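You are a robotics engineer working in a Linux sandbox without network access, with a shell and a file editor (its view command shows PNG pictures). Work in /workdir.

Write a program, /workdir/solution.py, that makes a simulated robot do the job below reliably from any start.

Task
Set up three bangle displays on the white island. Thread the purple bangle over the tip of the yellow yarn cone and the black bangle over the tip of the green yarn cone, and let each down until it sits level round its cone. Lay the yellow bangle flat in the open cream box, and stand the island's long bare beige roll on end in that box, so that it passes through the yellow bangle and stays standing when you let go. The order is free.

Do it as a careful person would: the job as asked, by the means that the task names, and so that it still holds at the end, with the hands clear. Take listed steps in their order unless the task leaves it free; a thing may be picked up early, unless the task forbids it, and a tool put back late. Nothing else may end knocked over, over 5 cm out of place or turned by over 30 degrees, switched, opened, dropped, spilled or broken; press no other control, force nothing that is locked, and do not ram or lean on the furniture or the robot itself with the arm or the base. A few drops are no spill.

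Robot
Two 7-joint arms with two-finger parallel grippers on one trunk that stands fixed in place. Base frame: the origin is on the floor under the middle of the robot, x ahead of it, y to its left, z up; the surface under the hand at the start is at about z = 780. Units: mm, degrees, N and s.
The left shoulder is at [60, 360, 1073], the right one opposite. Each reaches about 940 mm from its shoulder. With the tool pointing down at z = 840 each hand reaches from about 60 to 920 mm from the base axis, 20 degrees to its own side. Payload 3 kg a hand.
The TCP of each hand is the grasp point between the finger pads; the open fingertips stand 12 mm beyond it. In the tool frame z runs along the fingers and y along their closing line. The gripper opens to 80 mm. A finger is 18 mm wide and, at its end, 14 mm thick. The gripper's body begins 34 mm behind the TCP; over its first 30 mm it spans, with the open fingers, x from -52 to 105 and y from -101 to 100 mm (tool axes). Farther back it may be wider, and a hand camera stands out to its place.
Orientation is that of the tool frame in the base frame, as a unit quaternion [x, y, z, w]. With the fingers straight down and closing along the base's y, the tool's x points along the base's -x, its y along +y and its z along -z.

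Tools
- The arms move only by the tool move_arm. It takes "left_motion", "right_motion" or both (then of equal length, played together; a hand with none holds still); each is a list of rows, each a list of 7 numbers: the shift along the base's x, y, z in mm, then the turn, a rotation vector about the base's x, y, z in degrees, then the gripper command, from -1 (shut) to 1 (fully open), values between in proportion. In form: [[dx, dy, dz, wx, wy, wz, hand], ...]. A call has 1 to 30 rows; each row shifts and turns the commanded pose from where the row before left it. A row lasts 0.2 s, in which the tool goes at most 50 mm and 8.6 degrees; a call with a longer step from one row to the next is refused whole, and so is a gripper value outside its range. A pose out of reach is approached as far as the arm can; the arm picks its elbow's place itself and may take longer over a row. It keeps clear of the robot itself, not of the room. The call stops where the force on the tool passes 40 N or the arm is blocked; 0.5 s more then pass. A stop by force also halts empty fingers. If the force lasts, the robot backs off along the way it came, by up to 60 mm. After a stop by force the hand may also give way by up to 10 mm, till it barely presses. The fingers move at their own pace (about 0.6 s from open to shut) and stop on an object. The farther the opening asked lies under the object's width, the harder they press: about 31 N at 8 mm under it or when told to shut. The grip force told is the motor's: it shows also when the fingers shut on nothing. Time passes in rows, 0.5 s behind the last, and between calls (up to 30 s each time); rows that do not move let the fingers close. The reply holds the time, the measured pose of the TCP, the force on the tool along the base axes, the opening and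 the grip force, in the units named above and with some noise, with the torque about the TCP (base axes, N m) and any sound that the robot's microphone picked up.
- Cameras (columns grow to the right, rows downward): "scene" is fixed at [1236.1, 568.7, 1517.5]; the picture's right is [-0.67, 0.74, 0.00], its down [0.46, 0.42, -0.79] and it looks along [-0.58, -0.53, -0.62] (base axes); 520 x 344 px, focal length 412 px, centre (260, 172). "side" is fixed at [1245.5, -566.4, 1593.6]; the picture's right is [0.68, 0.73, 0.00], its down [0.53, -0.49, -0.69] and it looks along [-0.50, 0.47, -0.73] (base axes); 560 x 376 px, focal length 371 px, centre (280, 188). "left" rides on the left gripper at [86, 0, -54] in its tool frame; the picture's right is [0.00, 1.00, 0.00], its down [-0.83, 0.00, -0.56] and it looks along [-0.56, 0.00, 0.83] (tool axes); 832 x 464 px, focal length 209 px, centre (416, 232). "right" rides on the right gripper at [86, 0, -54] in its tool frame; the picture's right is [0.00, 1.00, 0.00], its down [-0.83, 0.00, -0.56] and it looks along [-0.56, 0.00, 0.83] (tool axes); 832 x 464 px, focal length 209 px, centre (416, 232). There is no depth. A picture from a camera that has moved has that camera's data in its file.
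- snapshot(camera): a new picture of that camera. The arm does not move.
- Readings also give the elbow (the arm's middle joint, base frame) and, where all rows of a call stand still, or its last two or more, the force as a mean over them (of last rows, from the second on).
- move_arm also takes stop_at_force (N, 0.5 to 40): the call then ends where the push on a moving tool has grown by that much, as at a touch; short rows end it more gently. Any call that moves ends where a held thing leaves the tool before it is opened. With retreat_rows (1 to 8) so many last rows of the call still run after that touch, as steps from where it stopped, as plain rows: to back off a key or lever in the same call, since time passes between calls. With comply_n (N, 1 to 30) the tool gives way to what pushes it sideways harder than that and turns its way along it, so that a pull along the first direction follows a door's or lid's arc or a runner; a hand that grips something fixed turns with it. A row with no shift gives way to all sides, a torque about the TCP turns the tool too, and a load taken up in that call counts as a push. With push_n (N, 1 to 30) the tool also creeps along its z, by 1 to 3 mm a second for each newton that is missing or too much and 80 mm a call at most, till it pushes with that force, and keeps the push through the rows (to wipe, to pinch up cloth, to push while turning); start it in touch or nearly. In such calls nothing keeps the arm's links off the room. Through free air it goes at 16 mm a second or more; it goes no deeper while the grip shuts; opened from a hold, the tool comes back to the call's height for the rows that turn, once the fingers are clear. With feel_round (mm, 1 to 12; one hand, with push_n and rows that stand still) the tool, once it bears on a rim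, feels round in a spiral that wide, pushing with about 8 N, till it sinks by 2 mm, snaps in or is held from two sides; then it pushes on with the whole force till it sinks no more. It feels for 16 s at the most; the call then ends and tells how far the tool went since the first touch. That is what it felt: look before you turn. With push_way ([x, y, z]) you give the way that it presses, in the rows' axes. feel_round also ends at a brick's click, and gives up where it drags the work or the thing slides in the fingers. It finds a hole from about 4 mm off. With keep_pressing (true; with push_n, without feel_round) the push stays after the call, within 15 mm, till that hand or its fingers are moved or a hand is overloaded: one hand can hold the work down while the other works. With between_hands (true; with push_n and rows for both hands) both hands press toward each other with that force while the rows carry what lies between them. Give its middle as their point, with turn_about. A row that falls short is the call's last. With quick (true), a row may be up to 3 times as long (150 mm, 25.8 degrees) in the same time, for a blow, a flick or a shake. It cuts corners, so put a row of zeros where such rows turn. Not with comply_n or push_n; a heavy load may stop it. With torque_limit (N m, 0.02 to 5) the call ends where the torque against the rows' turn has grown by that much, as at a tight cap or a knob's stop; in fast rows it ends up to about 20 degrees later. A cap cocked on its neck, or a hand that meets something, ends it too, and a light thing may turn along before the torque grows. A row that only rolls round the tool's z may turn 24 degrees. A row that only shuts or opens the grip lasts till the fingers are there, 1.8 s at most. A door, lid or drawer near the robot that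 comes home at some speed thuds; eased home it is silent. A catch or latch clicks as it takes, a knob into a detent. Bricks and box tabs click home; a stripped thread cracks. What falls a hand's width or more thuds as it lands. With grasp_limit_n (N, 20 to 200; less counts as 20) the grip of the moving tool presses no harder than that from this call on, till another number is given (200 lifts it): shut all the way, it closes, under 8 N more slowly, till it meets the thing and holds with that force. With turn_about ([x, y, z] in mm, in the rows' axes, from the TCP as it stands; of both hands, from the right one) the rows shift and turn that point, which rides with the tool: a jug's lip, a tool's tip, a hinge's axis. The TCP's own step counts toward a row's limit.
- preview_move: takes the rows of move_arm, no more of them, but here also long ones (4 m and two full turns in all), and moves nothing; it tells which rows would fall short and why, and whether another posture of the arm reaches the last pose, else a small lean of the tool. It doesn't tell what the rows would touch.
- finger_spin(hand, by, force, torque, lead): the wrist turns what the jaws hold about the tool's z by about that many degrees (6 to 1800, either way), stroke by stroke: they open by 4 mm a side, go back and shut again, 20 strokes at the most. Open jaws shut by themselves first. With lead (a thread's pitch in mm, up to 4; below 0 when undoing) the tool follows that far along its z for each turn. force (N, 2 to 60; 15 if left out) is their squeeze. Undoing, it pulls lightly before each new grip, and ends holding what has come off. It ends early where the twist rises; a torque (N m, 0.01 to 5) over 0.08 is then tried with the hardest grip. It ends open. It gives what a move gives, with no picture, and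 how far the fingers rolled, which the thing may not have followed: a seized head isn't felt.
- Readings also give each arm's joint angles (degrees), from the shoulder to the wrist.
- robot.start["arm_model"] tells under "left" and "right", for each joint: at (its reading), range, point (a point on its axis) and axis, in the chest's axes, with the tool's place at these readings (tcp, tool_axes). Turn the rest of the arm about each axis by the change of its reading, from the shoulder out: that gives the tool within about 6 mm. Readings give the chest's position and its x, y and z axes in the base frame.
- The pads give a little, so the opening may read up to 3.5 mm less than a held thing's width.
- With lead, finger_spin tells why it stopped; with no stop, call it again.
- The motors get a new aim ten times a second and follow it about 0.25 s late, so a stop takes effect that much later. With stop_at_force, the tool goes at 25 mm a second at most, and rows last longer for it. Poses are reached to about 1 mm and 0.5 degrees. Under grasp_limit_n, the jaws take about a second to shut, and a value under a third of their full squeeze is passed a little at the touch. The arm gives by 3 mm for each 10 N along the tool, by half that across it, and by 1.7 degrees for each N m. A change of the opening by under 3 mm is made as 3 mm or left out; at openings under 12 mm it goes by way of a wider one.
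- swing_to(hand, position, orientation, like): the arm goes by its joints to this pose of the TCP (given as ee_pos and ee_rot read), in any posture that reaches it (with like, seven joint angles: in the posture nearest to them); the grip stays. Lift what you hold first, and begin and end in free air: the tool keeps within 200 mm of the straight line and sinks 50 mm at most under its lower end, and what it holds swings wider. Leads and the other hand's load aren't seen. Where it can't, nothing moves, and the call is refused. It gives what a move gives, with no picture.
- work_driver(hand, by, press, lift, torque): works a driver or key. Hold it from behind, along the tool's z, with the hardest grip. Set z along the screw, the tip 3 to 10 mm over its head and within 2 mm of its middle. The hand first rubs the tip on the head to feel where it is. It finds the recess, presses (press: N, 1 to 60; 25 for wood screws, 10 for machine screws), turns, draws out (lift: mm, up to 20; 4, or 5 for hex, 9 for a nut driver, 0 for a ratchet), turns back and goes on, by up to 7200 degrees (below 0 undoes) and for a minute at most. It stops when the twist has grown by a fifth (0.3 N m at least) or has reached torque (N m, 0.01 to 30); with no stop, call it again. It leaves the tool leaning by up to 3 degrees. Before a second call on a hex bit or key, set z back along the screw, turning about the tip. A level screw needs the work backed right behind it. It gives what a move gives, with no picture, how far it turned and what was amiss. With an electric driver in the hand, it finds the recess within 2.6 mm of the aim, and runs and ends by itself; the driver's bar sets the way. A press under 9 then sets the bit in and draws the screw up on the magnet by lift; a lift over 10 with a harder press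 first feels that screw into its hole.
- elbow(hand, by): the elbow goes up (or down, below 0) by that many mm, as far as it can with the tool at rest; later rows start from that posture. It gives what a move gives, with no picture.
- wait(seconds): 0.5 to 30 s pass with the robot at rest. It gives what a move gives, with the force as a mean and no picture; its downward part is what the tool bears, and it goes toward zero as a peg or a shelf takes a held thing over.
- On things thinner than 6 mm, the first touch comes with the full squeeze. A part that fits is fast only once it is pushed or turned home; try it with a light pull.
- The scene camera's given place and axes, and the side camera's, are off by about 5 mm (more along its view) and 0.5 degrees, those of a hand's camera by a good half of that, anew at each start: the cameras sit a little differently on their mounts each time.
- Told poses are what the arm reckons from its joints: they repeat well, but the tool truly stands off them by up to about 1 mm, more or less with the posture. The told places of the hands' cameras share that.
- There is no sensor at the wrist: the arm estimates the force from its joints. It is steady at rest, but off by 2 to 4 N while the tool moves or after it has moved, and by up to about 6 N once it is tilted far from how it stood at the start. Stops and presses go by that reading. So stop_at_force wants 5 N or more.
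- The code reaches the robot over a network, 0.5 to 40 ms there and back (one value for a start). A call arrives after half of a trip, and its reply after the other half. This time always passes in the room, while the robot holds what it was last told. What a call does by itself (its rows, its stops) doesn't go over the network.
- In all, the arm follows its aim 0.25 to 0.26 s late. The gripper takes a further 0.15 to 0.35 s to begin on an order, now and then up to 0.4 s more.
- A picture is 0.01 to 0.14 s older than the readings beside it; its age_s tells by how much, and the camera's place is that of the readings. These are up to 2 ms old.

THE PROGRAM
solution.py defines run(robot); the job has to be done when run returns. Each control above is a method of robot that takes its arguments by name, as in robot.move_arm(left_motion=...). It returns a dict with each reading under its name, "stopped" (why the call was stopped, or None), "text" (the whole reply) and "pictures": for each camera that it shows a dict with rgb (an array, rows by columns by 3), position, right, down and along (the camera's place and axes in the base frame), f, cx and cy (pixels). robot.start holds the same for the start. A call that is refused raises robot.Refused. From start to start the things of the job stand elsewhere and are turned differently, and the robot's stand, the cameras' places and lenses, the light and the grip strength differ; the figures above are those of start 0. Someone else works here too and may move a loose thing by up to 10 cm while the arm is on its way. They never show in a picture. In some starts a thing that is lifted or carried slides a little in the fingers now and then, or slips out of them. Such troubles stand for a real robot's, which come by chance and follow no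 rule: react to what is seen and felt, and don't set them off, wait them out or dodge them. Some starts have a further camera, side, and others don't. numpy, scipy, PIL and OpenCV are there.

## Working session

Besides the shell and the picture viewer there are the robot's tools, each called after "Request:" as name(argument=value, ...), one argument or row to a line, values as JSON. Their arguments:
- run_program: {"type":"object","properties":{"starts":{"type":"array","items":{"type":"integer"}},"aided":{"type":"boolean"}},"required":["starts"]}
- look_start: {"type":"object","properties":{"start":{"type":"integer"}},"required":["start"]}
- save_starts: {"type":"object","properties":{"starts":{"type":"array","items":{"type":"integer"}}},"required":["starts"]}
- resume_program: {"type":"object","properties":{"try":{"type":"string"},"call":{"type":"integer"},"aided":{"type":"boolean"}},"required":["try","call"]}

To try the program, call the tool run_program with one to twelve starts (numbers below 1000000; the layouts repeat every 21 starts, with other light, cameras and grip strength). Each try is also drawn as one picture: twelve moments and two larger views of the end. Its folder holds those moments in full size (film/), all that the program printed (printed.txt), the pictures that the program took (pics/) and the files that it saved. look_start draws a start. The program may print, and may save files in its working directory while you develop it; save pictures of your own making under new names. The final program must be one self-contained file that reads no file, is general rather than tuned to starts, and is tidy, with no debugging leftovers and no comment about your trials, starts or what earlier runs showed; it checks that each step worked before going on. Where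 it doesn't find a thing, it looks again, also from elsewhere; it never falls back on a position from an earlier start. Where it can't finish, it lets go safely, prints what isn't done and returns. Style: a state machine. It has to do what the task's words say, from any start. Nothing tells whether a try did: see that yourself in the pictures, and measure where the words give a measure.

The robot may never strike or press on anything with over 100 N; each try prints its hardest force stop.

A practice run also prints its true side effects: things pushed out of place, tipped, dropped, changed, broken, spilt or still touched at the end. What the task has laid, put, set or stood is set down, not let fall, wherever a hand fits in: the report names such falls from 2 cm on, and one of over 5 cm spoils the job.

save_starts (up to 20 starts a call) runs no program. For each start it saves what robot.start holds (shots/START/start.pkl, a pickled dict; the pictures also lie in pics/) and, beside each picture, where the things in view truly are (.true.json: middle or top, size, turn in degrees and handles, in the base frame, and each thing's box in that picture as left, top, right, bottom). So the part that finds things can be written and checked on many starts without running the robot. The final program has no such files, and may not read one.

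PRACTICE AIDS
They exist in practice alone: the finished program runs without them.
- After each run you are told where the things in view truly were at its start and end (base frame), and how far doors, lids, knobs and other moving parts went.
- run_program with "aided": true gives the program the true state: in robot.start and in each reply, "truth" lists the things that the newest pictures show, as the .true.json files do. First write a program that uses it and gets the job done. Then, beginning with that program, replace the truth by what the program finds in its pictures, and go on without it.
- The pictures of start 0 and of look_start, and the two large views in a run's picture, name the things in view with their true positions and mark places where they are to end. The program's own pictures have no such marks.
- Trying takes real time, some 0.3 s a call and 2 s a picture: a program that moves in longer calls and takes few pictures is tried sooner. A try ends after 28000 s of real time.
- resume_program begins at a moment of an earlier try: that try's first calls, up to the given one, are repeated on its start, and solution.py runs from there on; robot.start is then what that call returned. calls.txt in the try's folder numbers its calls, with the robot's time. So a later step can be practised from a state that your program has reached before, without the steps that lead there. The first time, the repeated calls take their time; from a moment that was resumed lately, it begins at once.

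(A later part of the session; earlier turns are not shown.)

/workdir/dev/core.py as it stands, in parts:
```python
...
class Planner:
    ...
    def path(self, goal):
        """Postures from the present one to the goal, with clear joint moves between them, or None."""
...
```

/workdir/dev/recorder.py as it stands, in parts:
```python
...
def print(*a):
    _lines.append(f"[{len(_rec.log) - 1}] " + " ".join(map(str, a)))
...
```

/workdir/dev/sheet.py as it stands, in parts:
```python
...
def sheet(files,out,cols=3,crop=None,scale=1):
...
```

Request:
run_program(
  starts=[345,346,347,348,349,350,351,352,353,354,355,356],
)

```text
start 345: the program ran to its end; ended at 285 s after 200 calls; force stops 0; side effects: none; picture: runs/031_start345/film.png
truly, at the start (base frame, mm): bangle middle [719.0, 230.0, 788.0], turned 57.0 degrees; yarn cone middle [839.0, 223.0, 847.0], turned 146.0 degrees; bangle middle [627.0, -202.0, 788.0], turned -26.0 degrees; yarn cone middle [682.0, -379.0, 847.0], turned -69.0 degrees; bangle middle [525.0, 345.0, 788.0], turned 92.0 degrees; small gift box middle [789.0, -6.0, 802.0], turned 159.0 degrees; bracelet roll middle [540.0, 18.0, 801.0], turned -141.0 degrees; bangle middle [580.0, -310.0, 788.0], turned -90.0 degrees; snap press lever middle [888.0, -540.0, 1100.0], turned to -0.0 degrees (shut 0.0, open 48.0); snap press ram middle [890.0, -540.0, 925.0], slid to -0.0 (shut 0.0, open 40.0); leather tab middle [730.0, -520.0, 782.0], turned -84.0 degrees; leather tab middle [775.0, -520.0, 782.0], turned -90.0 degrees
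truly, at the end (base frame, mm): bangle middle [840.0, 224.0, 878.0], turned 67.0 degrees; yarn cone middle [839.0, 223.0, 847.0], turned 146.0 degrees; bangle middle [682.0, -379.0, 878.0], turned -44.0 degrees; yarn cone middle [682.0, -379.0, 847.0], turned -70.0 degrees; bangle middle [790.0, -5.0, 792.0], turned -27.0 degrees; small gift box middle [789.0, -6.0, 802.0], turned 159.0 degrees; bracelet roll middle [788.0, -5.0, 919.0], turned -80.0 degrees; snap press lever middle [888.0, -540.0, 1100.0], turned to -0.0 degrees (shut 0.0, open 48.0)
truly, parts that move: snap press lever turns from 0 (shut) to 48 (open) degrees: -0 at the start, -0 to -0 on the way, -0 at the end; snap press ram slides from 0 (shut) to 40 (open) mm: -0 at the start, -0 to -0 on the way, -0 at the end; island bracelet drawer slides from 0 (shut) to 336 (open) mm: 0 at the start, 0 to 0 on the way, 0 at the end; island shell drawer slides from 0 (shut) to 336 (open) mm: 0 at the start, 0 to 0 on the way, 0 at the end; island ribbon drawer slides from 0 (shut) to 336 (open) mm: 0 at the start, 0 to 0 on the way, 0 at the end; hat stretcher crank turns from 0 (shut) to 360 (open) degrees: 0 at the start, 0 to 0 on the way, 0 at the end
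Done: the purple bangle level round the yellow cone.
Done: the black bangle level round the green cone.
Done: the yellow bangle flat in the box.
Done: the roll on end in the box, through the yellow bangle.

start 346: the program ran to its end; ended at 313 s after 210 calls; force stops 0; side effects: none; picture: runs/031_start346/film.png
truly, at the start (base frame, mm): bangle middle [665.0, 466.0, 788.0], turned 83.0 degrees; yarn cone middle [635.0, 315.0, 847.0], turned -35.0 degrees; bangle middle [526.0, -487.0, 788.0], turned 51.0 degrees; yarn cone middle [739.0, -425.0, 847.0], turned -74.0 degrees; bangle middle [673.0, 192.0, 788.0], turned -147.0 degrees; small gift box middle [651.0, 20.0, 802.0], turned -23.0 degrees; bracelet roll middle [698.0, -142.0, 801.0], turned -2.0 degrees; bangle middle [529.0, -350.0, 788.0], turned -90.0 degrees; snap press lever middle [888.0, -540.0, 1100.0], turned to -0.0 degrees (shut 0.0, open 48.0); sunglasses middle [909.0, 2.0, 804.0], turned -78.0 degrees
truly, at the end (base frame, mm): bangle middle [635.0, 314.0, 876.0], turned 68.0 degrees; yarn cone middle [635.0, 314.0, 847.0], turned -36.0 degrees; bangle middle [739.0, -425.0, 877.0], turned -27.0 degrees; yarn cone middle [739.0, -425.0, 847.0], turned -74.0 degrees; bangle middle [652.0, 18.0, 792.0], turned -158.0 degrees; small gift box middle [651.0, 20.0, 802.0], turned -23.0 degrees; bracelet roll middle [651.0, 19.0, 919.0], turned -85.0 degrees; snap press lever middle [888.0, -540.0, 1100.0], turned to -0.0 degrees (shut 0.0, open 48.0)
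truly, parts that move: snap press lever turns from 0 (shut) to 48 (open) degrees: -0 at the start, -0 to -0 on the way, -0 at the end; snap press ram slides from 0 (shut) to 40 (open) mm: -0 at the start, -0 to -0 on the way, -0 at the end; island bracelet drawer slides from 0 (shut) to 336 (open) mm: 0 at the start, 0 to 0 on the way, 0 at the end; island shell drawer slides from 0 (shut) to 336 (open) mm: 0 at the start, 0 to 0 on the way, 0 at the end; island ribbon drawer slides from 0 (shut) to 336 (open) mm: 0 at the start, 0 to 0 on the way, 0 at the end; hat stretcher crank turns from 0 (shut) to 360 (open) degrees: 0 at the start, 0 to 0 on the way, 0 at the end; hat stretcher block slides from -22 (shut) to 0 (open) mm: 0 at the start, 0 to 0 on the way, 0 at the end; hat stretcher nut slides from -1 (shut) to 26 (open) mm: 0 at the start, 0 to 0 on the way, 0 at the end
Done: the purple bangle level round the yellow cone.
Done: the black bangle level round the green cone.
Done: the yellow bangle flat in the box.
Done: the roll on end in the box, through the yellow bangle.

start 347: the program ran to its end; ended at 535 s after 374 calls; force stops 0; side effects: none; picture: runs/031_start347/film.png
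truly, at the start (base frame, mm): bangle middle [842.0, 312.0, 788.0], turned 100.0 degrees; yarn cone middle [709.0, 173.0, 847.0], turned 179.0 degrees; bangle middle [638.0, -128.0, 788.0], turned -83.0 degrees; yarn cone middle [924.0, -425.0, 847.0], turned 127.0 degrees; bangle middle [542.0, 287.0, 788.0], turned -24.0 degrees; small gift box middle [571.0, -273.0, 802.0], turned 173.0 degrees; bracelet roll middle [471.0, -228.0, 801.0], turned -90.0 degrees; bangle middle [580.0, -430.0, 788.0], turned -90.0 degrees; leather tab middle [730.0, -570.0, 782.0], turned -84.0 degrees
truly, at the end (base frame, mm): bangle middle [709.0, 173.0, 878.0], turned 82.0 degrees; yarn cone middle [709.0, 173.0, 847.0], turned 179.0 degrees; bangle middle [924.0, -425.0, 878.0], turned -87.0 degrees; yarn cone middle [924.0, -425.0, 847.0], turned 126.0 degrees; bangle middle [571.0, -273.0, 792.0], turned 76.0 degrees; small gift box middle [571.0, -273.0, 802.0], turned 173.0 degrees; bracelet roll middle [569.0, -271.0, 919.0], turned 101.0 degrees; snap press lever middle [888.0, -590.0, 1100.0], turned to -0.0 degrees (shut 0.0, open 48.0)
truly, parts that move: snap press lever turns from 0 (shut) to 48 (open) degrees: -0 at the start, -0 to -0 on the way, -0 at the end; snap press ram slides from 0 (shut) to 40 (open) mm: -0 at the start, -0 to -0 on the way, -0 at the end; island bracelet drawer slides from 0 (shut) to 336 (open) mm: 0 at the start, 0 to 0 on the way, 0 at the end; island shell drawer slides from 0 (shut) to 336 (open) mm: 0 at the start, 0 to 0 on the way, 0 at the end; hat stretcher crank turns from 0 (shut) to 360 (open) degrees: 0 at the start, 0 to 0 on the way, 0 at the end; island ribbon drawer slides from 0 (shut) to 336 (open) mm: 0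 at the start, 0 to 0 on the way, 0 at the end; hat stretcher block slides from -22 (shut) to 0 (open) mm: 0 at the start, 0 to 0 on the way, 0 at the end; hat stretcher nut slides from -1 (shut) to 26 (open) mm: 0 at the start, 0 to 0 on the way, 0 at the end
Setback: the roll is not in the right hand.
Done: the purple bangle level round the yellow cone.
Done: the black bangle level round the green cone.
Done: the yellow bangle flat in the box.
Done: the roll on end in the box, through the yellow bangle.

start 348: the program ran to its end; ended at 361 s after 249 calls; force stops 0; side effects: none; picture: runs/031_start348/film.png
truly, at the start (base frame, mm): bangle middle [667.0, 330.0, 788.0], turned 14.0 degrees; yarn cone middle [861.0, 149.0, 847.0], turned 131.0 degrees; bangle middle [875.0, -374.0, 788.0], turned -30.0 degrees; yarn cone middle [845.0, -536.0, 847.0], turned 24.0 degrees; bangle middle [501.0, 35.0, 788.0], turned 28.0 degrees; small gift box middle [855.0, -184.0, 802.0], turned 10.0 degrees; bracelet roll middle [571.0, -183.0, 801.0], turned 100.0 degrees; bangle middle [621.0, -450.0, 788.0], turned -90.0 degrees; snap press lever middle [888.0, -640.0, 1100.0], turned to -0.0 degrees (shut 0.0, open 48.0)
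truly, at the end (base frame, mm): bangle middle [861.0, 149.0, 878.0], turned -23.0 degrees; yarn cone middle [861.0, 149.0, 847.0], turned 130.0 degrees; bangle middle [845.0, -536.0, 877.0], turned -34.0 degrees; yarn cone middle [845.0, -536.0, 847.0], turned 24.0 degrees; bangle middle [790.0, -122.0, 792.0], turned 95.0 degrees; small gift box middle [789.0, -121.0, 802.0], turned 10.0 degrees; bracelet roll middle [792.0, -119.0, 919.0], turned -177.0 degrees
truly, parts that move: snap press lever turns from 0 (shut) to 48 (open) degrees: -0 at the start, -0 to -0 on the way, -0 at the end; snap press ram slides from 0 (shut) to 40 (open) mm: -0 at the start, -0 to -0 on the way, -0 at the end; island bracelet drawer slides from 0 (shut) to 336 (open) mm: 0 at the start, 0 to 0 on the way, 0 at the end; island shell drawer slides from 0 (shut) to 336 (open) mm: 0 at the start, 0 to 0 on the way, 0 at the end; hat stretcher crank turns from 0 (shut) to 360 (open) degrees: 0 at the start, 0 to 0 on the way, 0 at the end; hat stretcher block slides from -22 (shut) to 0 (open) mm: 0 at the start, 0 to 0 on the way, 0 at the end; hat stretcher nut slides from -1 (shut) to 26 (open) mm: 0 at the start, 0 to 0 on the way, 0 at the end; island ribbon drawer slides from 0 (shut) to 336 (open) mm: 0 at the start, 0 to 0 on the way, 0 at the end
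Setback: the roll is not in the right hand.
Done: the purple bangle level round the yellow cone.
Done: the black bangle level round the green cone.
Done: the yellow bangle flat in the box.
Done: the roll on end in the box, through the yellow bangle.

start 349: the program ran to its end; ended at 380 s after 260 calls; force stops 0; side effects: none; picture: runs/031_start349/film.png
truly, at the start (base frame, mm): bangle middle [780.0, 336.0, 788.0], turned -86.0 degrees; yarn cone middle [635.0, 288.0, 847.0], turned -161.0 degrees; bangle middle [773.0, -119.0, 788.0], turned 8.0 degrees; yarn cone middle [659.0, -144.0, 847.0], turned 84.0 degrees; bangle middle [492.0, 313.0, 788.0], turned -27.0 degrees; small gift box middle [676.0, 17.0, 802.0], turned -169.0 degrees; bracelet roll middle [479.0, 106.0, 801.0], turned 85.0 degrees; bangle middle [530.0, -350.0, 788.0], turned -90.0 degrees; island bracelet drawer middle [616.0, 408.0, 653.0], slid to 0.0 (shut 0.0, open 336.0)
truly, at the end (base frame, mm): bangle middle [635.0, 288.0, 877.0], turned -128.0 degrees; yarn cone middle [635.0, 288.0, 847.0], turned -160.0 degrees; bangle middle [659.0, -144.0, 878.0], turned 36.0 degrees; yarn cone middle [659.0, -144.0, 847.0], turned 84.0 degrees; bangle middle [675.0, 17.0, 792.0], turned -47.0 degrees; small gift box middle [676.0, 17.0, 802.0], turned -169.0 degrees; bracelet roll middle [673.0, 16.0, 919.0], turned -137.0 degrees; snap press lever middle [888.0, -540.0, 1100.0], turned to -0.0 degrees (shut 0.0, open 48.0)
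truly, parts that move: island bracelet drawer slides from 0 (shut) to 336 (open) mm: 0 at the start, 0 to 0 on the way, 0 at the end; snap press lever turns from 0 (shut) to 48 (open) degrees: -0 at the start, -0 to -0 on the way, -0 at the end; snap press ram slides from 0 (shut) to 40 (open) mm: -0 at the start, -0 to -0 on the way, -0 at the end; island shell drawer slides from 0 (shut) to 336 (open) mm: 0 at the start, 0 to 0 on the way, 0 at the end; hat stretcher crank turns from 0 (shut) to 360 (open) degrees: 0 at the start, 0 to 0 on the way, 0 at the end; island ribbon drawer slides from 0 (shut) to 336 (open) mm: 0 at the start, 0 to 0 on the way, 0 at the end
Setback: the black bangle is not in the right hand.
Done: the purple bangle level round the yellow cone.
Done: the black bangle level round the green cone.
Done: the yellow bangle flat in the box.
Done: the roll on end in the box, through the yellow bangle.

start 350: the program ran to its end; ended at 369 s after 245 calls; force stops 0; side effects: none; picture: runs/031_start350/film.png
truly, at the start (base frame, mm): bangle middle [765.0, 252.0, 788.0], turned -46.0 degrees; yarn cone middle [906.0, 338.0, 847.0], turned -18.0 degrees; bangle middle [586.0, -156.0, 788.0], turned -180.0 degrees; yarn cone middle [834.0, -302.0, 847.0], turned -173.0 degrees; bangle middle [510.0, 113.0, 788.0], turned -149.0 degrees; small gift box middle [774.0, -49.0, 802.0], turned -144.0 degrees; bracelet roll middle [475.0, -100.0, 801.0], turned -94.0 degrees; bangle middle [511.0, -350.0, 788.0], turned -90.0 degrees
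truly, at the end (base frame, mm): bangle middle [906.0, 338.0, 878.0], turned -68.0 degrees; yarn cone middle [906.0, 338.0, 847.0], turned -18.0 degrees; bangle middle [834.0, -302.0, 877.0], turned 114.0 degrees; yarn cone middle [834.0, -302.0, 847.0], turned -174.0 degrees; bangle middle [773.0, 41.0, 792.0], turned 129.0 degrees; small gift box middle [772.0, 41.0, 802.0], turned -147.0 degrees; bracelet roll middle [772.0, 41.0, 919.0], turned 25.0 degrees; snap press lever middle [888.0, -540.0, 1100.0], turned to -0.0 degrees (shut 0.0, open 48.0)
truly, parts that move: snap press lever turns from 0 (shut) to 48 (open) degrees: -0 at the start, -0 to -0 on the way, -0 at the end; snap press ram slides from 0 (shut) to 40 (open) mm: -0 at the start, -0 to -0 on the way, -0 at the end; island bracelet drawer slides from 0 (shut) to 336 (open) mm: 0 at the start, 0 to 0 on the way, 0 at the end; island shell drawer slides from 0 (shut) to 336 (open) mm: 0 at the start, 0 to 0 on the way, 0 at the end; island ribbon drawer slides from 0 (shut) to 336 (open) mm: 0 at the start, 0 to 0 on the way, 0 at the end; hat stretcher crank turns from 0 (shut) to 360 (open) degrees: 0 at the start, 0 to 0 on the way, 0 at the end; hat stretcher block slides from -22 (shut) to 0 (open) mm: 0 at the start, 0 to 0 on the way, 0 at the end; hat stretcher nut slides from -1 (shut) to 26 (open) mm: 0 at the start, 0 to 0 on the way, 0 at the end
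Setback: the box is not where it was.
Done: the purple bangle level round the yellow cone.
Done: the black bangle level round the green cone.
Done: the yellow bangle flat in the box.
Done: the roll on end in the box, through the yellow bangle.

start 351: the program ran to its end; ended at 357 s after 246 calls; force stops 0; side effects: none; picture: runs/031_start351/film.png
truly, at the start (base frame, mm): bangle middle [679.0, 195.0, 788.0], turned 108.0 degrees; yarn cone middle [817.0, 254.0, 847.0], turned 82.0 degrees; bangle middle [654.0, -257.0, 788.0], turned -128.0 degrees; yarn cone middle [918.0, -315.0, 847.0], turned -67.0 degrees; bangle middle [644.0, 412.0, 788.0], turned -54.0 degrees; small gift box middle [795.0, 93.0, 802.0], turned -1.0 degrees; bracelet roll middle [446.0, 109.0, 801.0], turned -71.0 degrees; bangle middle [530.0, -297.0, 788.0], turned -90.0 degrees; snap press lever middle [838.0, -440.0, 1100.0], turned to -0.0 degrees (shut 0.0, open 48.0); snap press ram middle [840.0, -440.0, 925.0], slid to -0.0 (shut 0.0, open 40.0); leather tab middle [680.0, -420.0, 782.0], turned -84.0 degrees; leather tab middle [725.0, -420.0, 782.0], turned -90.0 degrees; hat stretcher crank middle [927.0, -195.0, 812.0], turned to 0.0 degrees (shut 0.0, open 360.0); earring holder middle [898.0, -60.0, 800.0], turned -100.0 degrees; island ribbon drawer middle [566.0, -318.0, 653.0], slid to 0.0 (shut 0.0, open 336.0)
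truly, at the end (base frame, mm): bangle middle [817.0, 254.0, 878.0], turned 134.0 degrees; yarn cone middle [817.0, 254.0, 847.0], turned 82.0 degrees; bangle middle [918.0, -316.0, 877.0], turned -85.0 degrees; yarn cone middle [917.0, -316.0, 847.0], turned -69.0 degrees; bangle middle [796.0, 94.0, 792.0], turned -64.0 degrees; small gift box middle [795.0, 93.0, 802.0], turned -1.0 degrees; bracelet roll middle [797.0, 95.0, 919.0], turned -140.0 degrees; snap press lever middle [838.0, -440.0, 1100.0], turned to -0.0 degrees (shut 0.0, open 48.0)
truly, parts that move: snap press lever turns from 0 (shut) to 48 (open) degrees: -0 at the start, -0 to -0 on the way, -0 at the end; snap press ram slides from 0 (shut) to 40 (open) mm: -0 at the start, -0 to -0 on the way, -0 at the end; hat stretcher crank turns from 0 (shut) to 360 (open) degrees: 0 at the start, 0 to 0 on the way, 0 at the end; island ribbon drawer slides from 0 (shut) to 336 (open) mm: 0 at the start, 0 to 0 on the way, 0 at the end; island shell drawer slides from 0 (shut) to 336 (open) mm: 0 at the start, 0 to 0 on the way, 0 at the end; island bracelet drawer slides from 0 (shut) to 336 (open) mm: 0 at the start, 0 to 0 on the way, 0 at the end; hat stretcher block slides from -22 (shut) to 0 (open) mm: 0 at the start, 0 to 0 on the way, 0 at the end; hat stretcher nut slides from -1 (shut) to 26 (open) mm: 0 at the start, 0 to 0 on the way, 0 at the end
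Setback: the black bangle did not go down into its place.
Setback: there is no clear way for the right arm.
Done: the purple bangle level round the yellow cone.
Done: the black bangle level round the green cone.
Done: the yellow bangle flat in the box.
Done: the roll on end in the box, through the yellow bangle.

start 352: the program ran to its end; ended at 289 s after 196 calls; force stops 0; side effects: none; picture: runs/031_start352/film.png
truly, at the start (base frame, mm): bangle middle [654.0, 241.0, 788.0], turned -11.0 degrees; yarn cone middle [942.0, 298.0, 847.0], turned -61.0 degrees; bangle middle [834.0, -221.0, 788.0], turned 96.0 degrees; yarn cone middle [663.0, -292.0, 847.0], turned 70.0 degrees; bangle middle [552.0, 129.0, 788.0], turned 95.0 degrees; small gift box middle [736.0, 76.0, 802.0], turned -1.0 degrees; bracelet roll middle [470.0, 0.0, 801.0], turned -90.0 degrees; bangle middle [490.0, -300.0, 788.0], turned -90.0 degrees
truly, at the end (base frame, mm): bangle middle [942.0, 298.0, 878.0], turned 123.0 degrees; yarn cone middle [942.0, 298.0, 847.0], turned -61.0 degrees; bangle middle [663.0, -292.0, 878.0], turned 64.0 degrees; yarn cone middle [663.0, -292.0, 847.0], turned 70.0 degrees; bangle middle [737.0, 76.0, 792.0], turned 140.0 degrees; small gift box middle [736.0, 76.0, 802.0], turned -1.0 degrees; bracelet roll middle [736.0, 75.0, 919.0], turned 117.0 degrees; snap press lever middle [888.0, -490.0, 1100.0], turned to -0.0 degrees (shut 0.0, open 48.0)
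truly, parts that move: snap press lever turns from 0 (shut) to 48 (open) degrees: -0 at the start, -0 to -0 on the way, -0 at the end; snap press ram slides from 0 (shut) to 40 (open) mm: -0 at the start, -0 to -0 on the way, -0 at the end; island bracelet drawer slides from 0 (shut) to 336 (open) mm: 0 at the start, 0 to 0 on the way, 0 at the end; island shell drawer slides from 0 (shut) to 336 (open) mm: 0 at the start, 0 to 0 on the way, 0 at the end; hat stretcher crank turns from 0 (shut) to 360 (open) degrees: 0 at the start, 0 to 0 on the way, 0 at the end; island ribbon drawer slides from 0 (shut) to 336 (open) mm: 0 at the start, 0 to 0 on the way, 0 at the end
Done: the purple bangle level round the yellow cone.
Done: the black bangle level round the green cone.
Done: the yellow bangle flat in the box.
Done: the roll on end in the box, through the yellow bangle.

start 353: the program ran to its end; ended at 272 s after 191 calls; force stops 0; side effects: none; picture: runs/031_start353/film.png
truly, at the start (base frame, mm): bangle middle [887.0, 384.0, 788.0], turned 130.0 degrees; yarn cone middle [866.0, 197.0, 847.0], turned -12.0 degrees; bangle middle [752.0, -402.0, 788.0], turned -3.0 degrees; yarn cone middle [715.0, -207.0, 847.0], turned -94.0 degrees; bangle middle [735.0, 99.0, 788.0], turned 106.0 degrees; small gift box middle [837.0, -139.0, 802.0], turned -171.0 degrees; bracelet roll middle [607.0, -156.0, 801.0], turned 96.0 degrees; bangle middle [610.0, -350.0, 788.0], turned -90.0 degrees; snap press lever middle [888.0, -540.0, 1100.0], turned to -0.0 degrees (shut 0.0, open 48.0)
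truly, at the end (base frame, mm): bangle middle [866.0, 197.0, 878.0], turned 143.0 degrees; yarn cone middle [866.0, 197.0, 847.0], turned -12.0 degrees; bangle middle [714.0, -208.0, 877.0], turned 12.0 degrees; yarn cone middle [714.0, -207.0, 847.0], turned -93.0 degrees; bangle middle [837.0, -140.0, 792.0], turned 73.0 degrees; small gift box middle [837.0, -139.0, 802.0], turned -171.0 degrees; bracelet roll middle [836.0, -138.0, 919.0], turned -50.0 degrees; snap press lever middle [888.0, -540.0, 1100.0], turned to -0.0 degrees (shut 0.0, open 48.0)
truly, parts that move: snap press lever turns from 0 (shut) to 48 (open) degrees: -0 at the start, -0 to -0 on the way, -0 at the end; snap press ram slides from 0 (shut) to 40 (open) mm: -0 at the start, -0 to -0 on the way, -0 at the end; island bracelet drawer slides from 0 (shut) to 336 (open) mm: 0 at the start, 0 to 0 on the way, 0 at the end; island shell drawer slides from 0 (shut) to 336 (open) mm: 0 at the start, 0 to 0 on the way, 0 at the end; hat stretcher crank turns from 0 (shut) to 360 (open) degrees: 0 at the start, 0 to 0 on the way, 0 at the end; island ribbon drawer slides from 0 (shut) to 336 (open) mm: 0 at the start, 0 to 0 on the way, 0 at the end; hat stretcher block slides from -22 (shut) to 0 (open) mm: 0 at the start, 0 to 0 on the way, 0 at the end
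Done: the purple bangle level round the yellow cone.
Done: the black bangle level round the green cone.
Done: the yellow bangle flat in the box.
Done: the roll on end in the box, through the yellow bangle.

start 354: the program ran to its end; ended at 842 s after 656 calls; force stops 0; side effects: bangle tipped; picture: runs/031_start354/film.png
truly, at the start (base frame, mm): bangle middle [796.0, 176.0, 788.0], turned 180.0 degrees; yarn cone middle [871.0, -40.0, 847.0], turned -165.0 degrees; bangle middle [868.0, -428.0, 788.0], turned 0.0 degrees; yarn cone middle [660.0, -249.0, 847.0], turned -105.0 degrees; bangle middle [634.0, 279.0, 788.0], turned 158.0 degrees; small gift box middle [723.0, -28.0, 802.0], turned 7.0 degrees; bracelet roll middle [497.0, -245.0, 801.0], turned -81.0 degrees; bangle middle [580.0, -444.0, 788.0], turned -90.0 degrees
truly, at the end (base frame, mm): bangle middle [943.0, 7.0, 788.0], turned 23.0 degrees; yarn cone middle [871.0, -40.0, 847.0], turned -165.0 degrees; bangle middle [660.0, -249.0, 878.0], turned -82.0 degrees; yarn cone middle [660.0, -249.0, 847.0], turned -105.0 degrees; bangle middle [724.0, -27.0, 792.0], turned 154.0 degrees; small gift box middle [723.0, -28.0, 802.0], turned 7.0 degrees; bracelet roll middle [723.0, -27.0, 919.0], turned 87.0 degrees; snap press lever middle [888.0, -590.0, 1100.0], turned to -0.0 degrees (shut 0.0, open 48.0)
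truly, parts that move: snap press lever turns from 0 (shut) to 48 (open) degrees: -0 at the start, -0 to -0 on the way, -0 at the end; snap press ram slides from 0 (shut) to 40 (open) mm: -0 at the start, -0 to -0 on the way, -0 at the end; island bracelet drawer slides from 0 (shut) to 336 (open) mm: 0 at the start, 0 to 0 on the way, 0 at the end; island shell drawer slides from 0 (shut) to 336 (open) mm: 0 at the start, 0 to 0 on the way, 0 at the end; hat stretcher crank turns from 0 (shut) to 360 (open) degrees: 0 at the start, 0 to 0 on the way, 0 at the end; hat stretcher block slides from -22 (shut) to 0 (open) mm: 0 at the start, 0 to 0 on the way, 0 at the end; hat stretcher nut slides from -1 (shut) to 26 (open) mm: 0 at the start, 0 to 0 on the way, 0 at the end; island ribbon drawer slides from 0 (shut) to 336 (open) mm: 0 at the start, 0 to 0 on the way, 0 at the end
Setback: the purple bangle is not in the left hand.
Setback: the purple bangle is not in the left hand.
Setback: the black bangle is not in the right hand.
Setback: what is left cannot be seen or reached.
Setback: what is left cannot be seen or reached.
Setback: what is left cannot be seen or reached.
Setback: what is left cannot be seen or reached.
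Setback: what is left cannot be seen or reached.
Setback: what is left cannot be seen or reached.
Setback: what is left cannot be seen or reached.
Setback: what is left cannot be seen or reached.
Setback: what is left cannot be seen or reached.
Setback: what is left cannot be seen or reached.
Setback: what is left cannot be seen or reached.
Setback: what is left cannot be seen or reached.
Setback: what is left cannot be seen or reached.
Setback: what is left cannot be seen or reached.
Setback: what is left cannot be seen or reached.
Setback: what is left cannot be seen or reached.
Setback: what is left cannot be seen or reached.
Setback: what is left cannot be seen or reached.
Not done: the purple bangle level round the yellow cone.
Done: the black bangle level round the green cone.
Done: the yellow bangle flat in the box.
Done: the roll on end in the box, through the yellow bangle.

start 355: the program ran to its end; ended at 306 s after 205 calls; force stops 0; side effects: none; picture: runs/031_start355/film.png
truly, at the start (base frame, mm): bangle middle [521.0, 456.0, 788.0], turned -15.0 degrees; yarn cone middle [766.0, 322.0, 847.0], turned 1.0 degrees; bangle middle [652.0, -331.0, 788.0], turned 1.0 degrees; yarn cone middle [864.0, -137.0, 847.0], turned 69.0 degrees; bangle middle [499.0, 250.0, 788.0], turned 18.0 degrees; small gift box middle [697.0, -30.0, 802.0], turned 142.0 degrees; bracelet roll middle [561.0, -230.0, 801.0], turned -177.0 degrees; bangle middle [501.0, -350.0, 788.0], turned -90.0 degrees
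truly, at the end (base frame, mm): bangle middle [766.0, 322.0, 878.0], turned -36.0 degrees; yarn cone middle [766.0, 322.0, 847.0], turned 1.0 degrees; bangle middle [862.0, -137.0, 878.0], turned -31.0 degrees; yarn cone middle [862.0, -137.0, 847.0], turned 70.0 degrees; bangle middle [698.0, -30.0, 792.0], turned 5.0 degrees; small gift box middle [697.0, -30.0, 802.0], turned 142.0 degrees; bracelet roll middle [698.0, -31.0, 919.0], turned 19.0 degrees; snap press lever middle [888.0, -540.0, 1100.0], turned to -0.0 degrees (shut 0.0, open 48.0)
truly, parts that move: snap press lever turns from 0 (shut) to 48 (open) degrees: -0 at the start, -0 to -0 on the way, -0 at the end; snap press ram slides from 0 (shut) to 40 (open) mm: -0 at the start, -0 to -0 on the way, -0 at the end; island bracelet drawer slides from 0 (shut) to 336 (open) mm: 0 at the start, 0 to 0 on the way, 0 at the end; island shell drawer slides from 0 (shut) to 336 (open) mm: 0 at the start, 0 to 0 on the way, 0 at the end; island ribbon drawer slides from 0 (shut) to 336 (open) mm: 0 at the start, 0 to 0 on the way, 0 at the end; hat stretcher crank turns from 0 (shut) to 360 (open) degrees: 0 at the start, 0 to 0 on the way, 0 at the end; hat stretcher nut slides from -1 (shut) to 26 (open) mm: 0 at the start, 0 to 0 on the way, 0 at the end
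Done: the purple bangle level round the yellow cone.
Done: the black bangle level round the green cone.
Done: the yellow bangle flat in the box.
Done: the roll on end in the box, through the yellow bangle.

start 356: the program ran to its end; ended at 296 s after 203 calls; force stops 0; side effects: none; picture: runs/031_start356/film.png
truly, at the start (base frame, mm): bangle middle [750.0, 201.0, 788.0], turned 126.0 degrees; yarn cone middle [874.0, 255.0, 847.0], turned -48.0 degrees; bangle middle [642.0, -262.0, 788.0], turned 2.0 degrees; yarn cone middle [788.0, -214.0, 847.0], turned -156.0 degrees; bangle middle [542.0, 348.0, 788.0], turned -146.0 degrees; small gift box middle [662.0, -143.0, 802.0], turned -171.0 degrees; bracelet roll middle [521.0, 46.0, 801.0], turned -77.0 degrees; bangle middle [523.0, -400.0, 788.0], turned -90.0 degrees
truly, at the end (base frame, mm): bangle middle [874.0, 255.0, 878.0], turned 123.0 degrees; yarn cone middle [874.0, 255.0, 847.0], turned -48.0 degrees; bangle middle [788.0, -214.0, 878.0], turned -14.0 degrees; yarn cone middle [788.0, -214.0, 847.0], turned -156.0 degrees; bangle middle [662.0, -143.0, 792.0], turned -166.0 degrees; small gift box middle [662.0, -143.0, 802.0], turned -171.0 degrees; bracelet roll middle [663.0, -142.0, 919.0], turned -118.0 degrees; snap press lever middle [888.0, -590.0, 1100.0], turned to -0.0 degrees (shut 0.0, open 48.0)
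truly, parts that move: snap press lever turns from 0 (shut) to 48 (open) degrees: -0 at the start, -0 to -0 on the way, -0 at the end; snap press ram slides from 0 (shut) to 40 (open) mm: -0 at the start, -0 to -0 on the way, -0 at the end; island bracelet drawer slides from 0 (shut) to 336 (open) mm: 0 at the start, 0 to 0 on the way, 0 at the end; island shell drawer slides from 0 (shut) to 336 (open) mm: 0 at the start, 0 to 0 on the way, 0 at the end; island ribbon drawer slides from 0 (shut) to 336 (open) mm: 0 at the start, 0 to 0 on the way, 0 at the end; hat stretcher crank turns from 0 (shut) to 360 (open) degrees: 0 at the start, 0 to 0 on the way, 0 at the end
Done: the purple bangle level round the yellow cone.
Done: the black bangle level round the green cone.
Done: the yellow bangle flat in the box.
Done: the roll on end in the box, through the yellow bangle.
```

View /workdir/runs/031_start354/film.png

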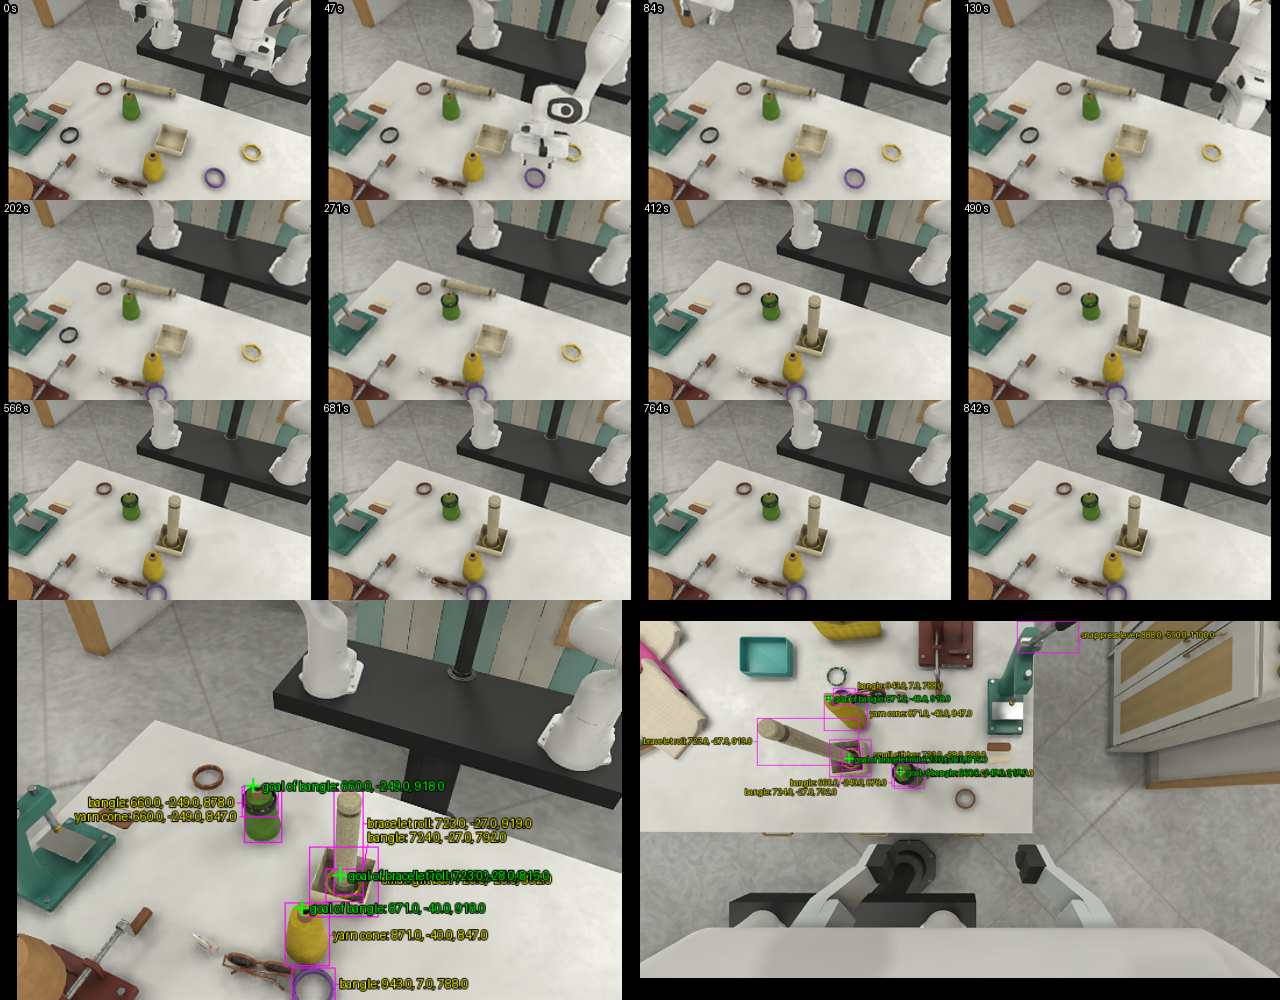

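```bash
cd /workdir && sed -n 28,135p runs/031_start354/calls.txt | paste - - - - ; ls runs/031_start354/pics | head -60 | paste - - - - - -; cat dev/sheet.py
```

```text
28 33.4 s snapshot	29 41.5 s swing_to	30 43.5 s swing_to	31 44.5 s wait
32 44.5 s snapshot	33 46.0 s move_arm	34 47.1 s wait	35 47.1 s snapshot
36 49.3 s move_arm	37 50.3 s wait	38 50.3 s snapshot	39 52.0 s move_arm
40 53.8 s move_arm	41 56.2 s move_arm	42 57.2 s wait	43 62.1 s move_arm
44 63.0 s swing_to	45 64.9 s swing_to	46 67.4 s swing_to	47 69.3 s move_arm
48 72.4 s swing_to	49 73.4 s wait	50 73.5 s snapshot	51 75.5 s swing_to
52 76.5 s wait	53 76.5 s snapshot	54 77.8 s swing_to	55 79.9 s swing_to
56 80.9 s wait	57 80.9 s snapshot	58 83.7 s swing_to	59 84.7 s wait
60 84.7 s snapshot	61 87.1 s swing_to	62 88.1 s wait	63 88.1 s snapshot
64 90.7 s swing_to	65 91.7 s wait	66 91.7 s snapshot	67 91.8 s snapshot
68 91.8 s snapshot	69 97.4 s swing_to	70 99.3 s swing_to	71 101.2 s swing_to
72 103.1 s swing_to	73 105.0 s swing_to	74 106.0 s wait	75 106.0 s snapshot
76 107.8 s move_arm	77 108.8 s wait	78 108.8 s snapshot	79 111.0 s move_arm
80 112.0 s wait	81 112.0 s snapshot	82 113.7 s move_arm	83 115.2 s move_arm
84 117.3 s move_arm	85 118.3 s wait	86 118.3 s snapshot	87 120.7 s swing_to
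88 122.3 s swing_to	89 123.4 s wait	90 128.3 s move_arm	91 130.5 s swing_to
92 132.7 s swing_to	93 134.8 s swing_to	94 136.6 s move_arm	95 139.0 s swing_to
96 140.1 s swing_to	97 141.1 s wait	98 141.1 s snapshot	99 143.1 s swing_to
100 145.5 s swing_to	101 146.5 s wait	102 146.6 s snapshot	103 147.5 s swing_to
104 149.7 s swing_to	105 150.7 s wait	106 150.7 s snapshot	107 153.7 s swing_to
108 154.8 s swing_to	109 155.8 s wait	110 155.8 s snapshot	111 157.1 s swing_to
112 158.1 s wait	113 158.1 s snapshot	114 160.2 s swing_to	115 161.2 s wait
116 161.2 s snapshot	117 161.4 s snapshot	118 161.4 s snapshot	119 166.4 s swing_to
120 168.2 s swing_to	121 169.2 s wait	122 169.2 s snapshot	123 171.0 s move_arm
124 172.0 s wait	125 172.0 s snapshot	126 174.2 s move_arm	127 175.2 s wait
128 175.2 s snapshot	129 177.0 s move_arm	130 178.5 s move_arm	131 179.8 s move_arm
132 180.8 s wait	133 185.7 s move_arm	134 187.6 s swing_to	135 189.3 s swing_to
000_left.json	000_left.png	000_right.json	000_right.png	000_scene.json	000_scene.png
000_side.json	000_side.png	008_left.json	008_left.png	013_left.json	013_left.png
017_left.json	017_left.png	023_right.json	023_right.png	028_right.json	028_right.png
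031_right.json	031_right.png	032_scene.json	032_scene.png	033_side.json	033_side.png
038_left.json	038_left.png	042_left.json	042_left.png	045_left.json	045_left.png
061_left.json	061_left.png	064_left.json	064_left.png	069_left.json	069_left.png
073_right.json	073_right.png	076_right.json	076_right.png	080_right.json	080_right.png
081_scene.json	081_scene.png	082_side.json	082_side.png	091_left.json	091_left.png
095_left.json	095_left.png	098_left.json	098_left.png	104_left.json	104_left.png
119_left.json	119_left.png	124_left.json	124_left.png	128_left.json	128_left.png
import sys,glob,cv2,numpy as np
def sheet(files,out,cols=3,crop=None,scale=1):
    ims=[]
    for f in files:
        im=cv2.imread(f)
        if crop and im.shape[1]==832: im=im[crop[1]:crop[3],crop[0]:crop[2]]
        im=cv2.resize(im,None,fx=scale,fy=scale,interpolation=cv2.INTER_CUBIC if scale>1 else cv2.INTER_AREA)
        cv2.putText(im,f.split('/')[-1],(3,14),0,.5,(0,0,255),1); ims.append(im)
    h=max(i.shape[0] for i in ims);w=max(i.shape[1] for i in ims)
    ims=[np.pad(i,((0,h-i.shape[0]),(0,w-i.shape[1]),(0,0))) for i in ims]
    while len(ims)%cols: ims.append(0*ims[0])
    cv2.imwrite(out,np.vstack([np.hstack(ims[i:i+cols]) for i in range(0,len(ims),cols)]))
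if __name__=='__main__':
    run=glob.glob(f'/workdir/runs/{sys.argv[1]}_*')[0]
    a,b=map(int,sys.argv[2].split('-'))
    files=[f for f in sorted(glob.glob(f'{run}/pics/*.png')) if a<=int(f.split('/')[-1].split('_')[0])<=b]
    sheet(files,'/workdir/v/sheet.png',int(sys.argv[3]) if len(sys.argv)>3 else 3,eval(sys.argv[4]) if len(sys.argv)>4 else None,float(sys.argv[5]) if len(sys.argv)>5 else 1)
```

```bash
cd /workdir && python3 - <<'EOF'
import sys,glob
sys.path.insert(0,'dev')
from sheet import sheet
import os
fs=['runs/031_start354/pics/098_left.png','runs/031_start354/pics/104_left.png']
for d in ('031_start355','031_start353'):
    l=sorted(glob.glob(f'runs/{d}/pics/*_left.png')); print([os.path.basename(x) for x in l[:12]]); fs+=l[6:8]
sheet(fs,'v/sheet.png',2,(266,150,566,400),2)
EOF
cat > solution.py <<'EOF'
def run(robot):
    s = robot.start
    print(s.get("stopped"))
    print(s.get("text", "")[:520])
EOF
```

```text
['000_left.png', '008_left.png', '012_left.png', '016_left.png', '039_left.png', '043_left.png', '046_left.png', '052_left.png', '057_left.png', '062_left.png', '067_left.png', '073_left.png']
['000_left.png', '008_left.png', '012_left.png', '015_left.png', '038_left.png', '042_left.png', '045_left.png', '052_left.png', '056_left.png', '061_left.png', '066_left.png', '072_left.png']
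```

View /workdir/v/sheet.png

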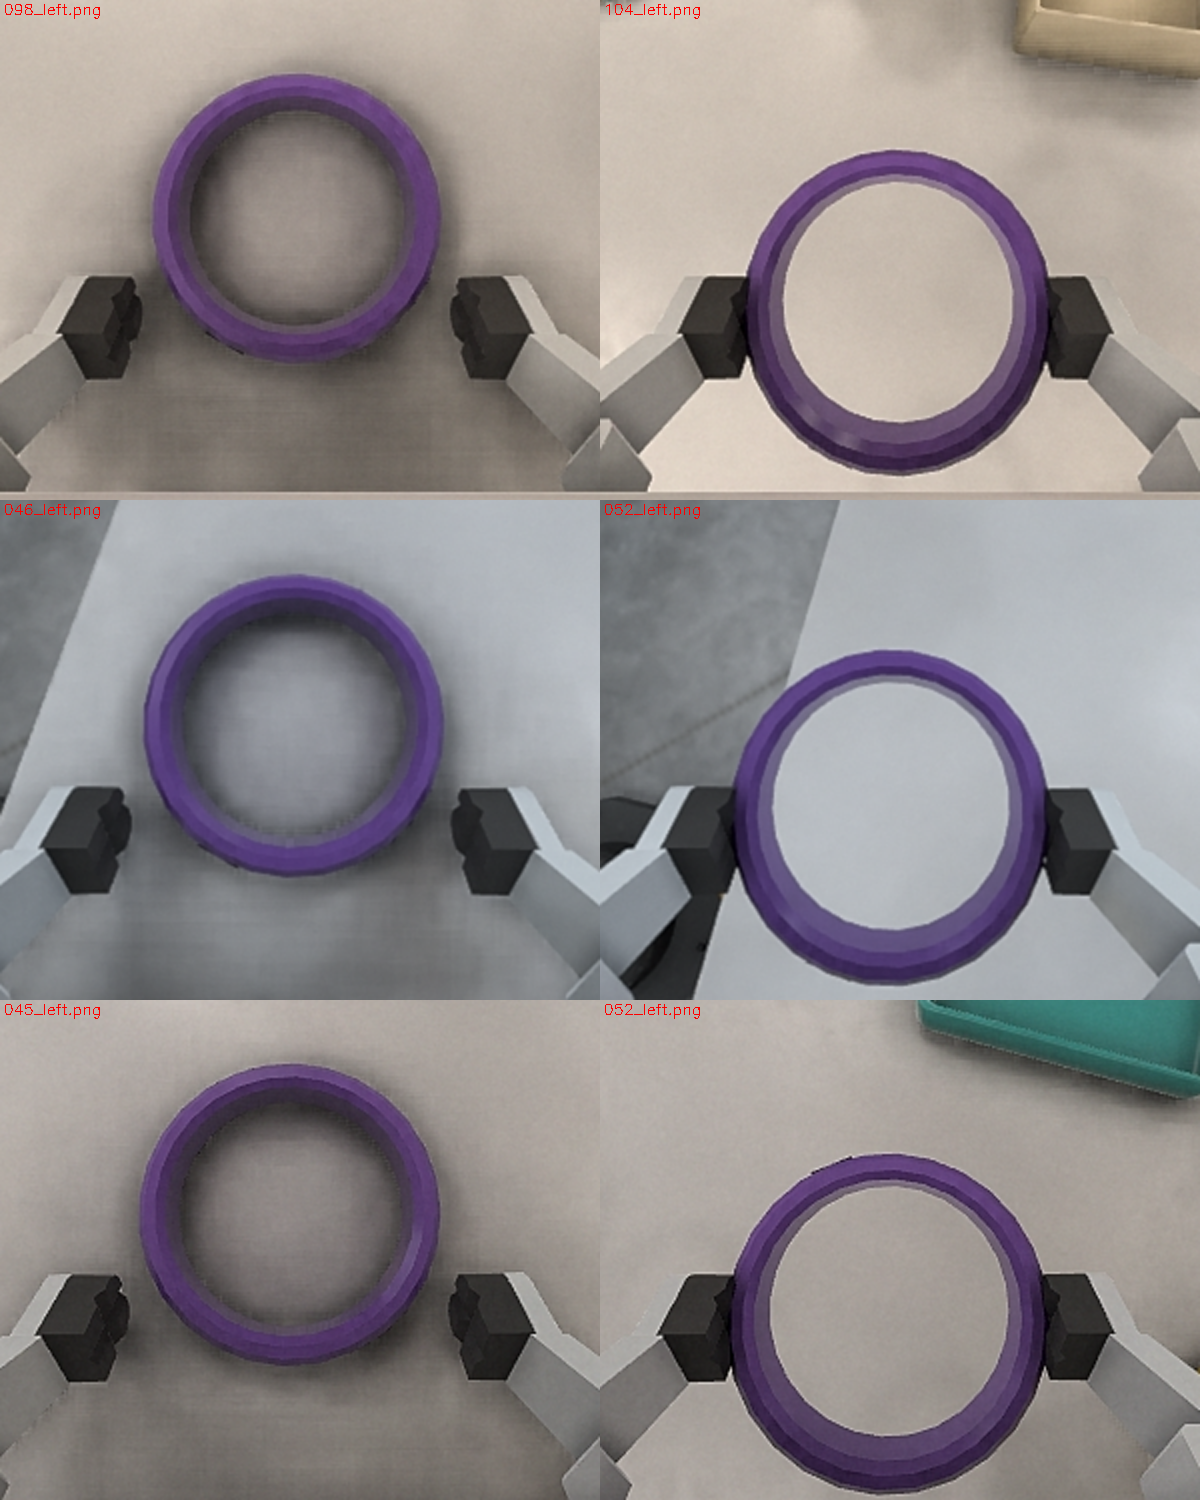

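Request:
resume_program(
  try="031_start354",
  call=88,
)

```text
start 354: the program ran to its end; ended at 122 s after 0 calls; force stops 0; side effects: bangle tipped; picture: runs/032_start354/film.png
truly, at the start (base frame, mm): bangle middle [796.0, 176.0, 788.0], turned 180.0 degrees; yarn cone middle [871.0, -40.0, 847.0], turned -165.0 degrees; bangle middle [868.0, -428.0, 788.0], turned 0.0 degrees; yarn cone middle [660.0, -249.0, 847.0], turned -105.0 degrees; bangle middle [634.0, 279.0, 788.0], turned 158.0 degrees; small gift box middle [723.0, -28.0, 802.0], turned 7.0 degrees; bracelet roll middle [497.0, -245.0, 801.0], turned -81.0 degrees; bangle middle [580.0, -444.0, 788.0], turned -90.0 degrees
truly, at the end (base frame, mm): bangle middle [944.0, 6.0, 802.0], turned 17.0 degrees; yarn cone middle [871.0, -40.0, 847.0], turned -165.0 degrees; bangle middle [868.0, -428.0, 788.0], turned 0.0 degrees; yarn cone middle [660.0, -249.0, 847.0], turned -105.0 degrees; bangle middle [634.0, 279.0, 788.0], turned 158.0 degrees; small gift box middle [723.0, -28.0, 802.0], turned 7.0 degrees; bracelet roll middle [497.0, -245.0, 801.0], turned -81.0 degrees; bead bracelet middle [1033.0, 32.0, 784.0], turned -50.0 degrees; sunglasses middle [960.0, -92.0, 804.0], turned -78.0 degrees; sorting dish middle [1090.0, 280.0, 792.0], turned -90.0 degrees; earring holder middle [948.0, -210.0, 800.0], turned -100.0 degrees; island shell drawer middle [616.0, -55.0, 653.0], slid to 0.0 (shut 0.0, open 336.0); raffia clutch middle [1190.0, -30.0, 842.0], turned -85.0 degrees; island bracelet drawer middle [616.0, 358.0, 653.0], slid to 0.0 (shut 0.0, open 336.0); snap press lever middle [888.0, -590.0, 1100.0], turned to -0.0 degrees (shut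 0.0, open 48.0)
truly, parts that move: snap press lever turns from 0 (shut) to 48 (open) degrees: -0 at the start, -0 to -0 on the way, -0 at the end; snap press ram slides from 0 (shut) to 40 (open) mm: -0 at the start, -0 to -0 on the way, -0 at the end; island bracelet drawer slides from 0 (shut) to 336 (open) mm: 0 at the start, 0 to 0 on the way, 0 at the end; island shell drawer slides from 0 (shut) to 336 (open) mm: 0 at the start, 0 to 0 on the way, 0 at the end
stopped (left hand): the held thing left the tool; the commanded pose is now the measured one
t: 122.3
left_ee_pos: [837.6, 122.1, 903.0]
left_ee_rot: [0.174, 0.972, -0.098, 0.128]
left_ft_force: [3.3, -1.3, 0.8]
left_moment: [-0.05, 0.42, 0.31]
left_gripper_width: 22.0
left_finger_force: 0.0
left_joint angles: [16.3, 52.2, -1.0, 68.2, 15.0, 44.7, -13.8]
left_elbow: [349.0, 277.0, 1202.1]
right_ee_pos: [540.7, -419.7, 1290.2]
right_ee_rot: [0.956, 0.002, 0.292, 0.0]
right_ft_force: [0.1, 0.1, -0.8]
right_moment: [-0.03, -0.03, -0.07]
right_gripper_width: 79.9
right_finger_force: 0.1
right_joint angles: [15.
```

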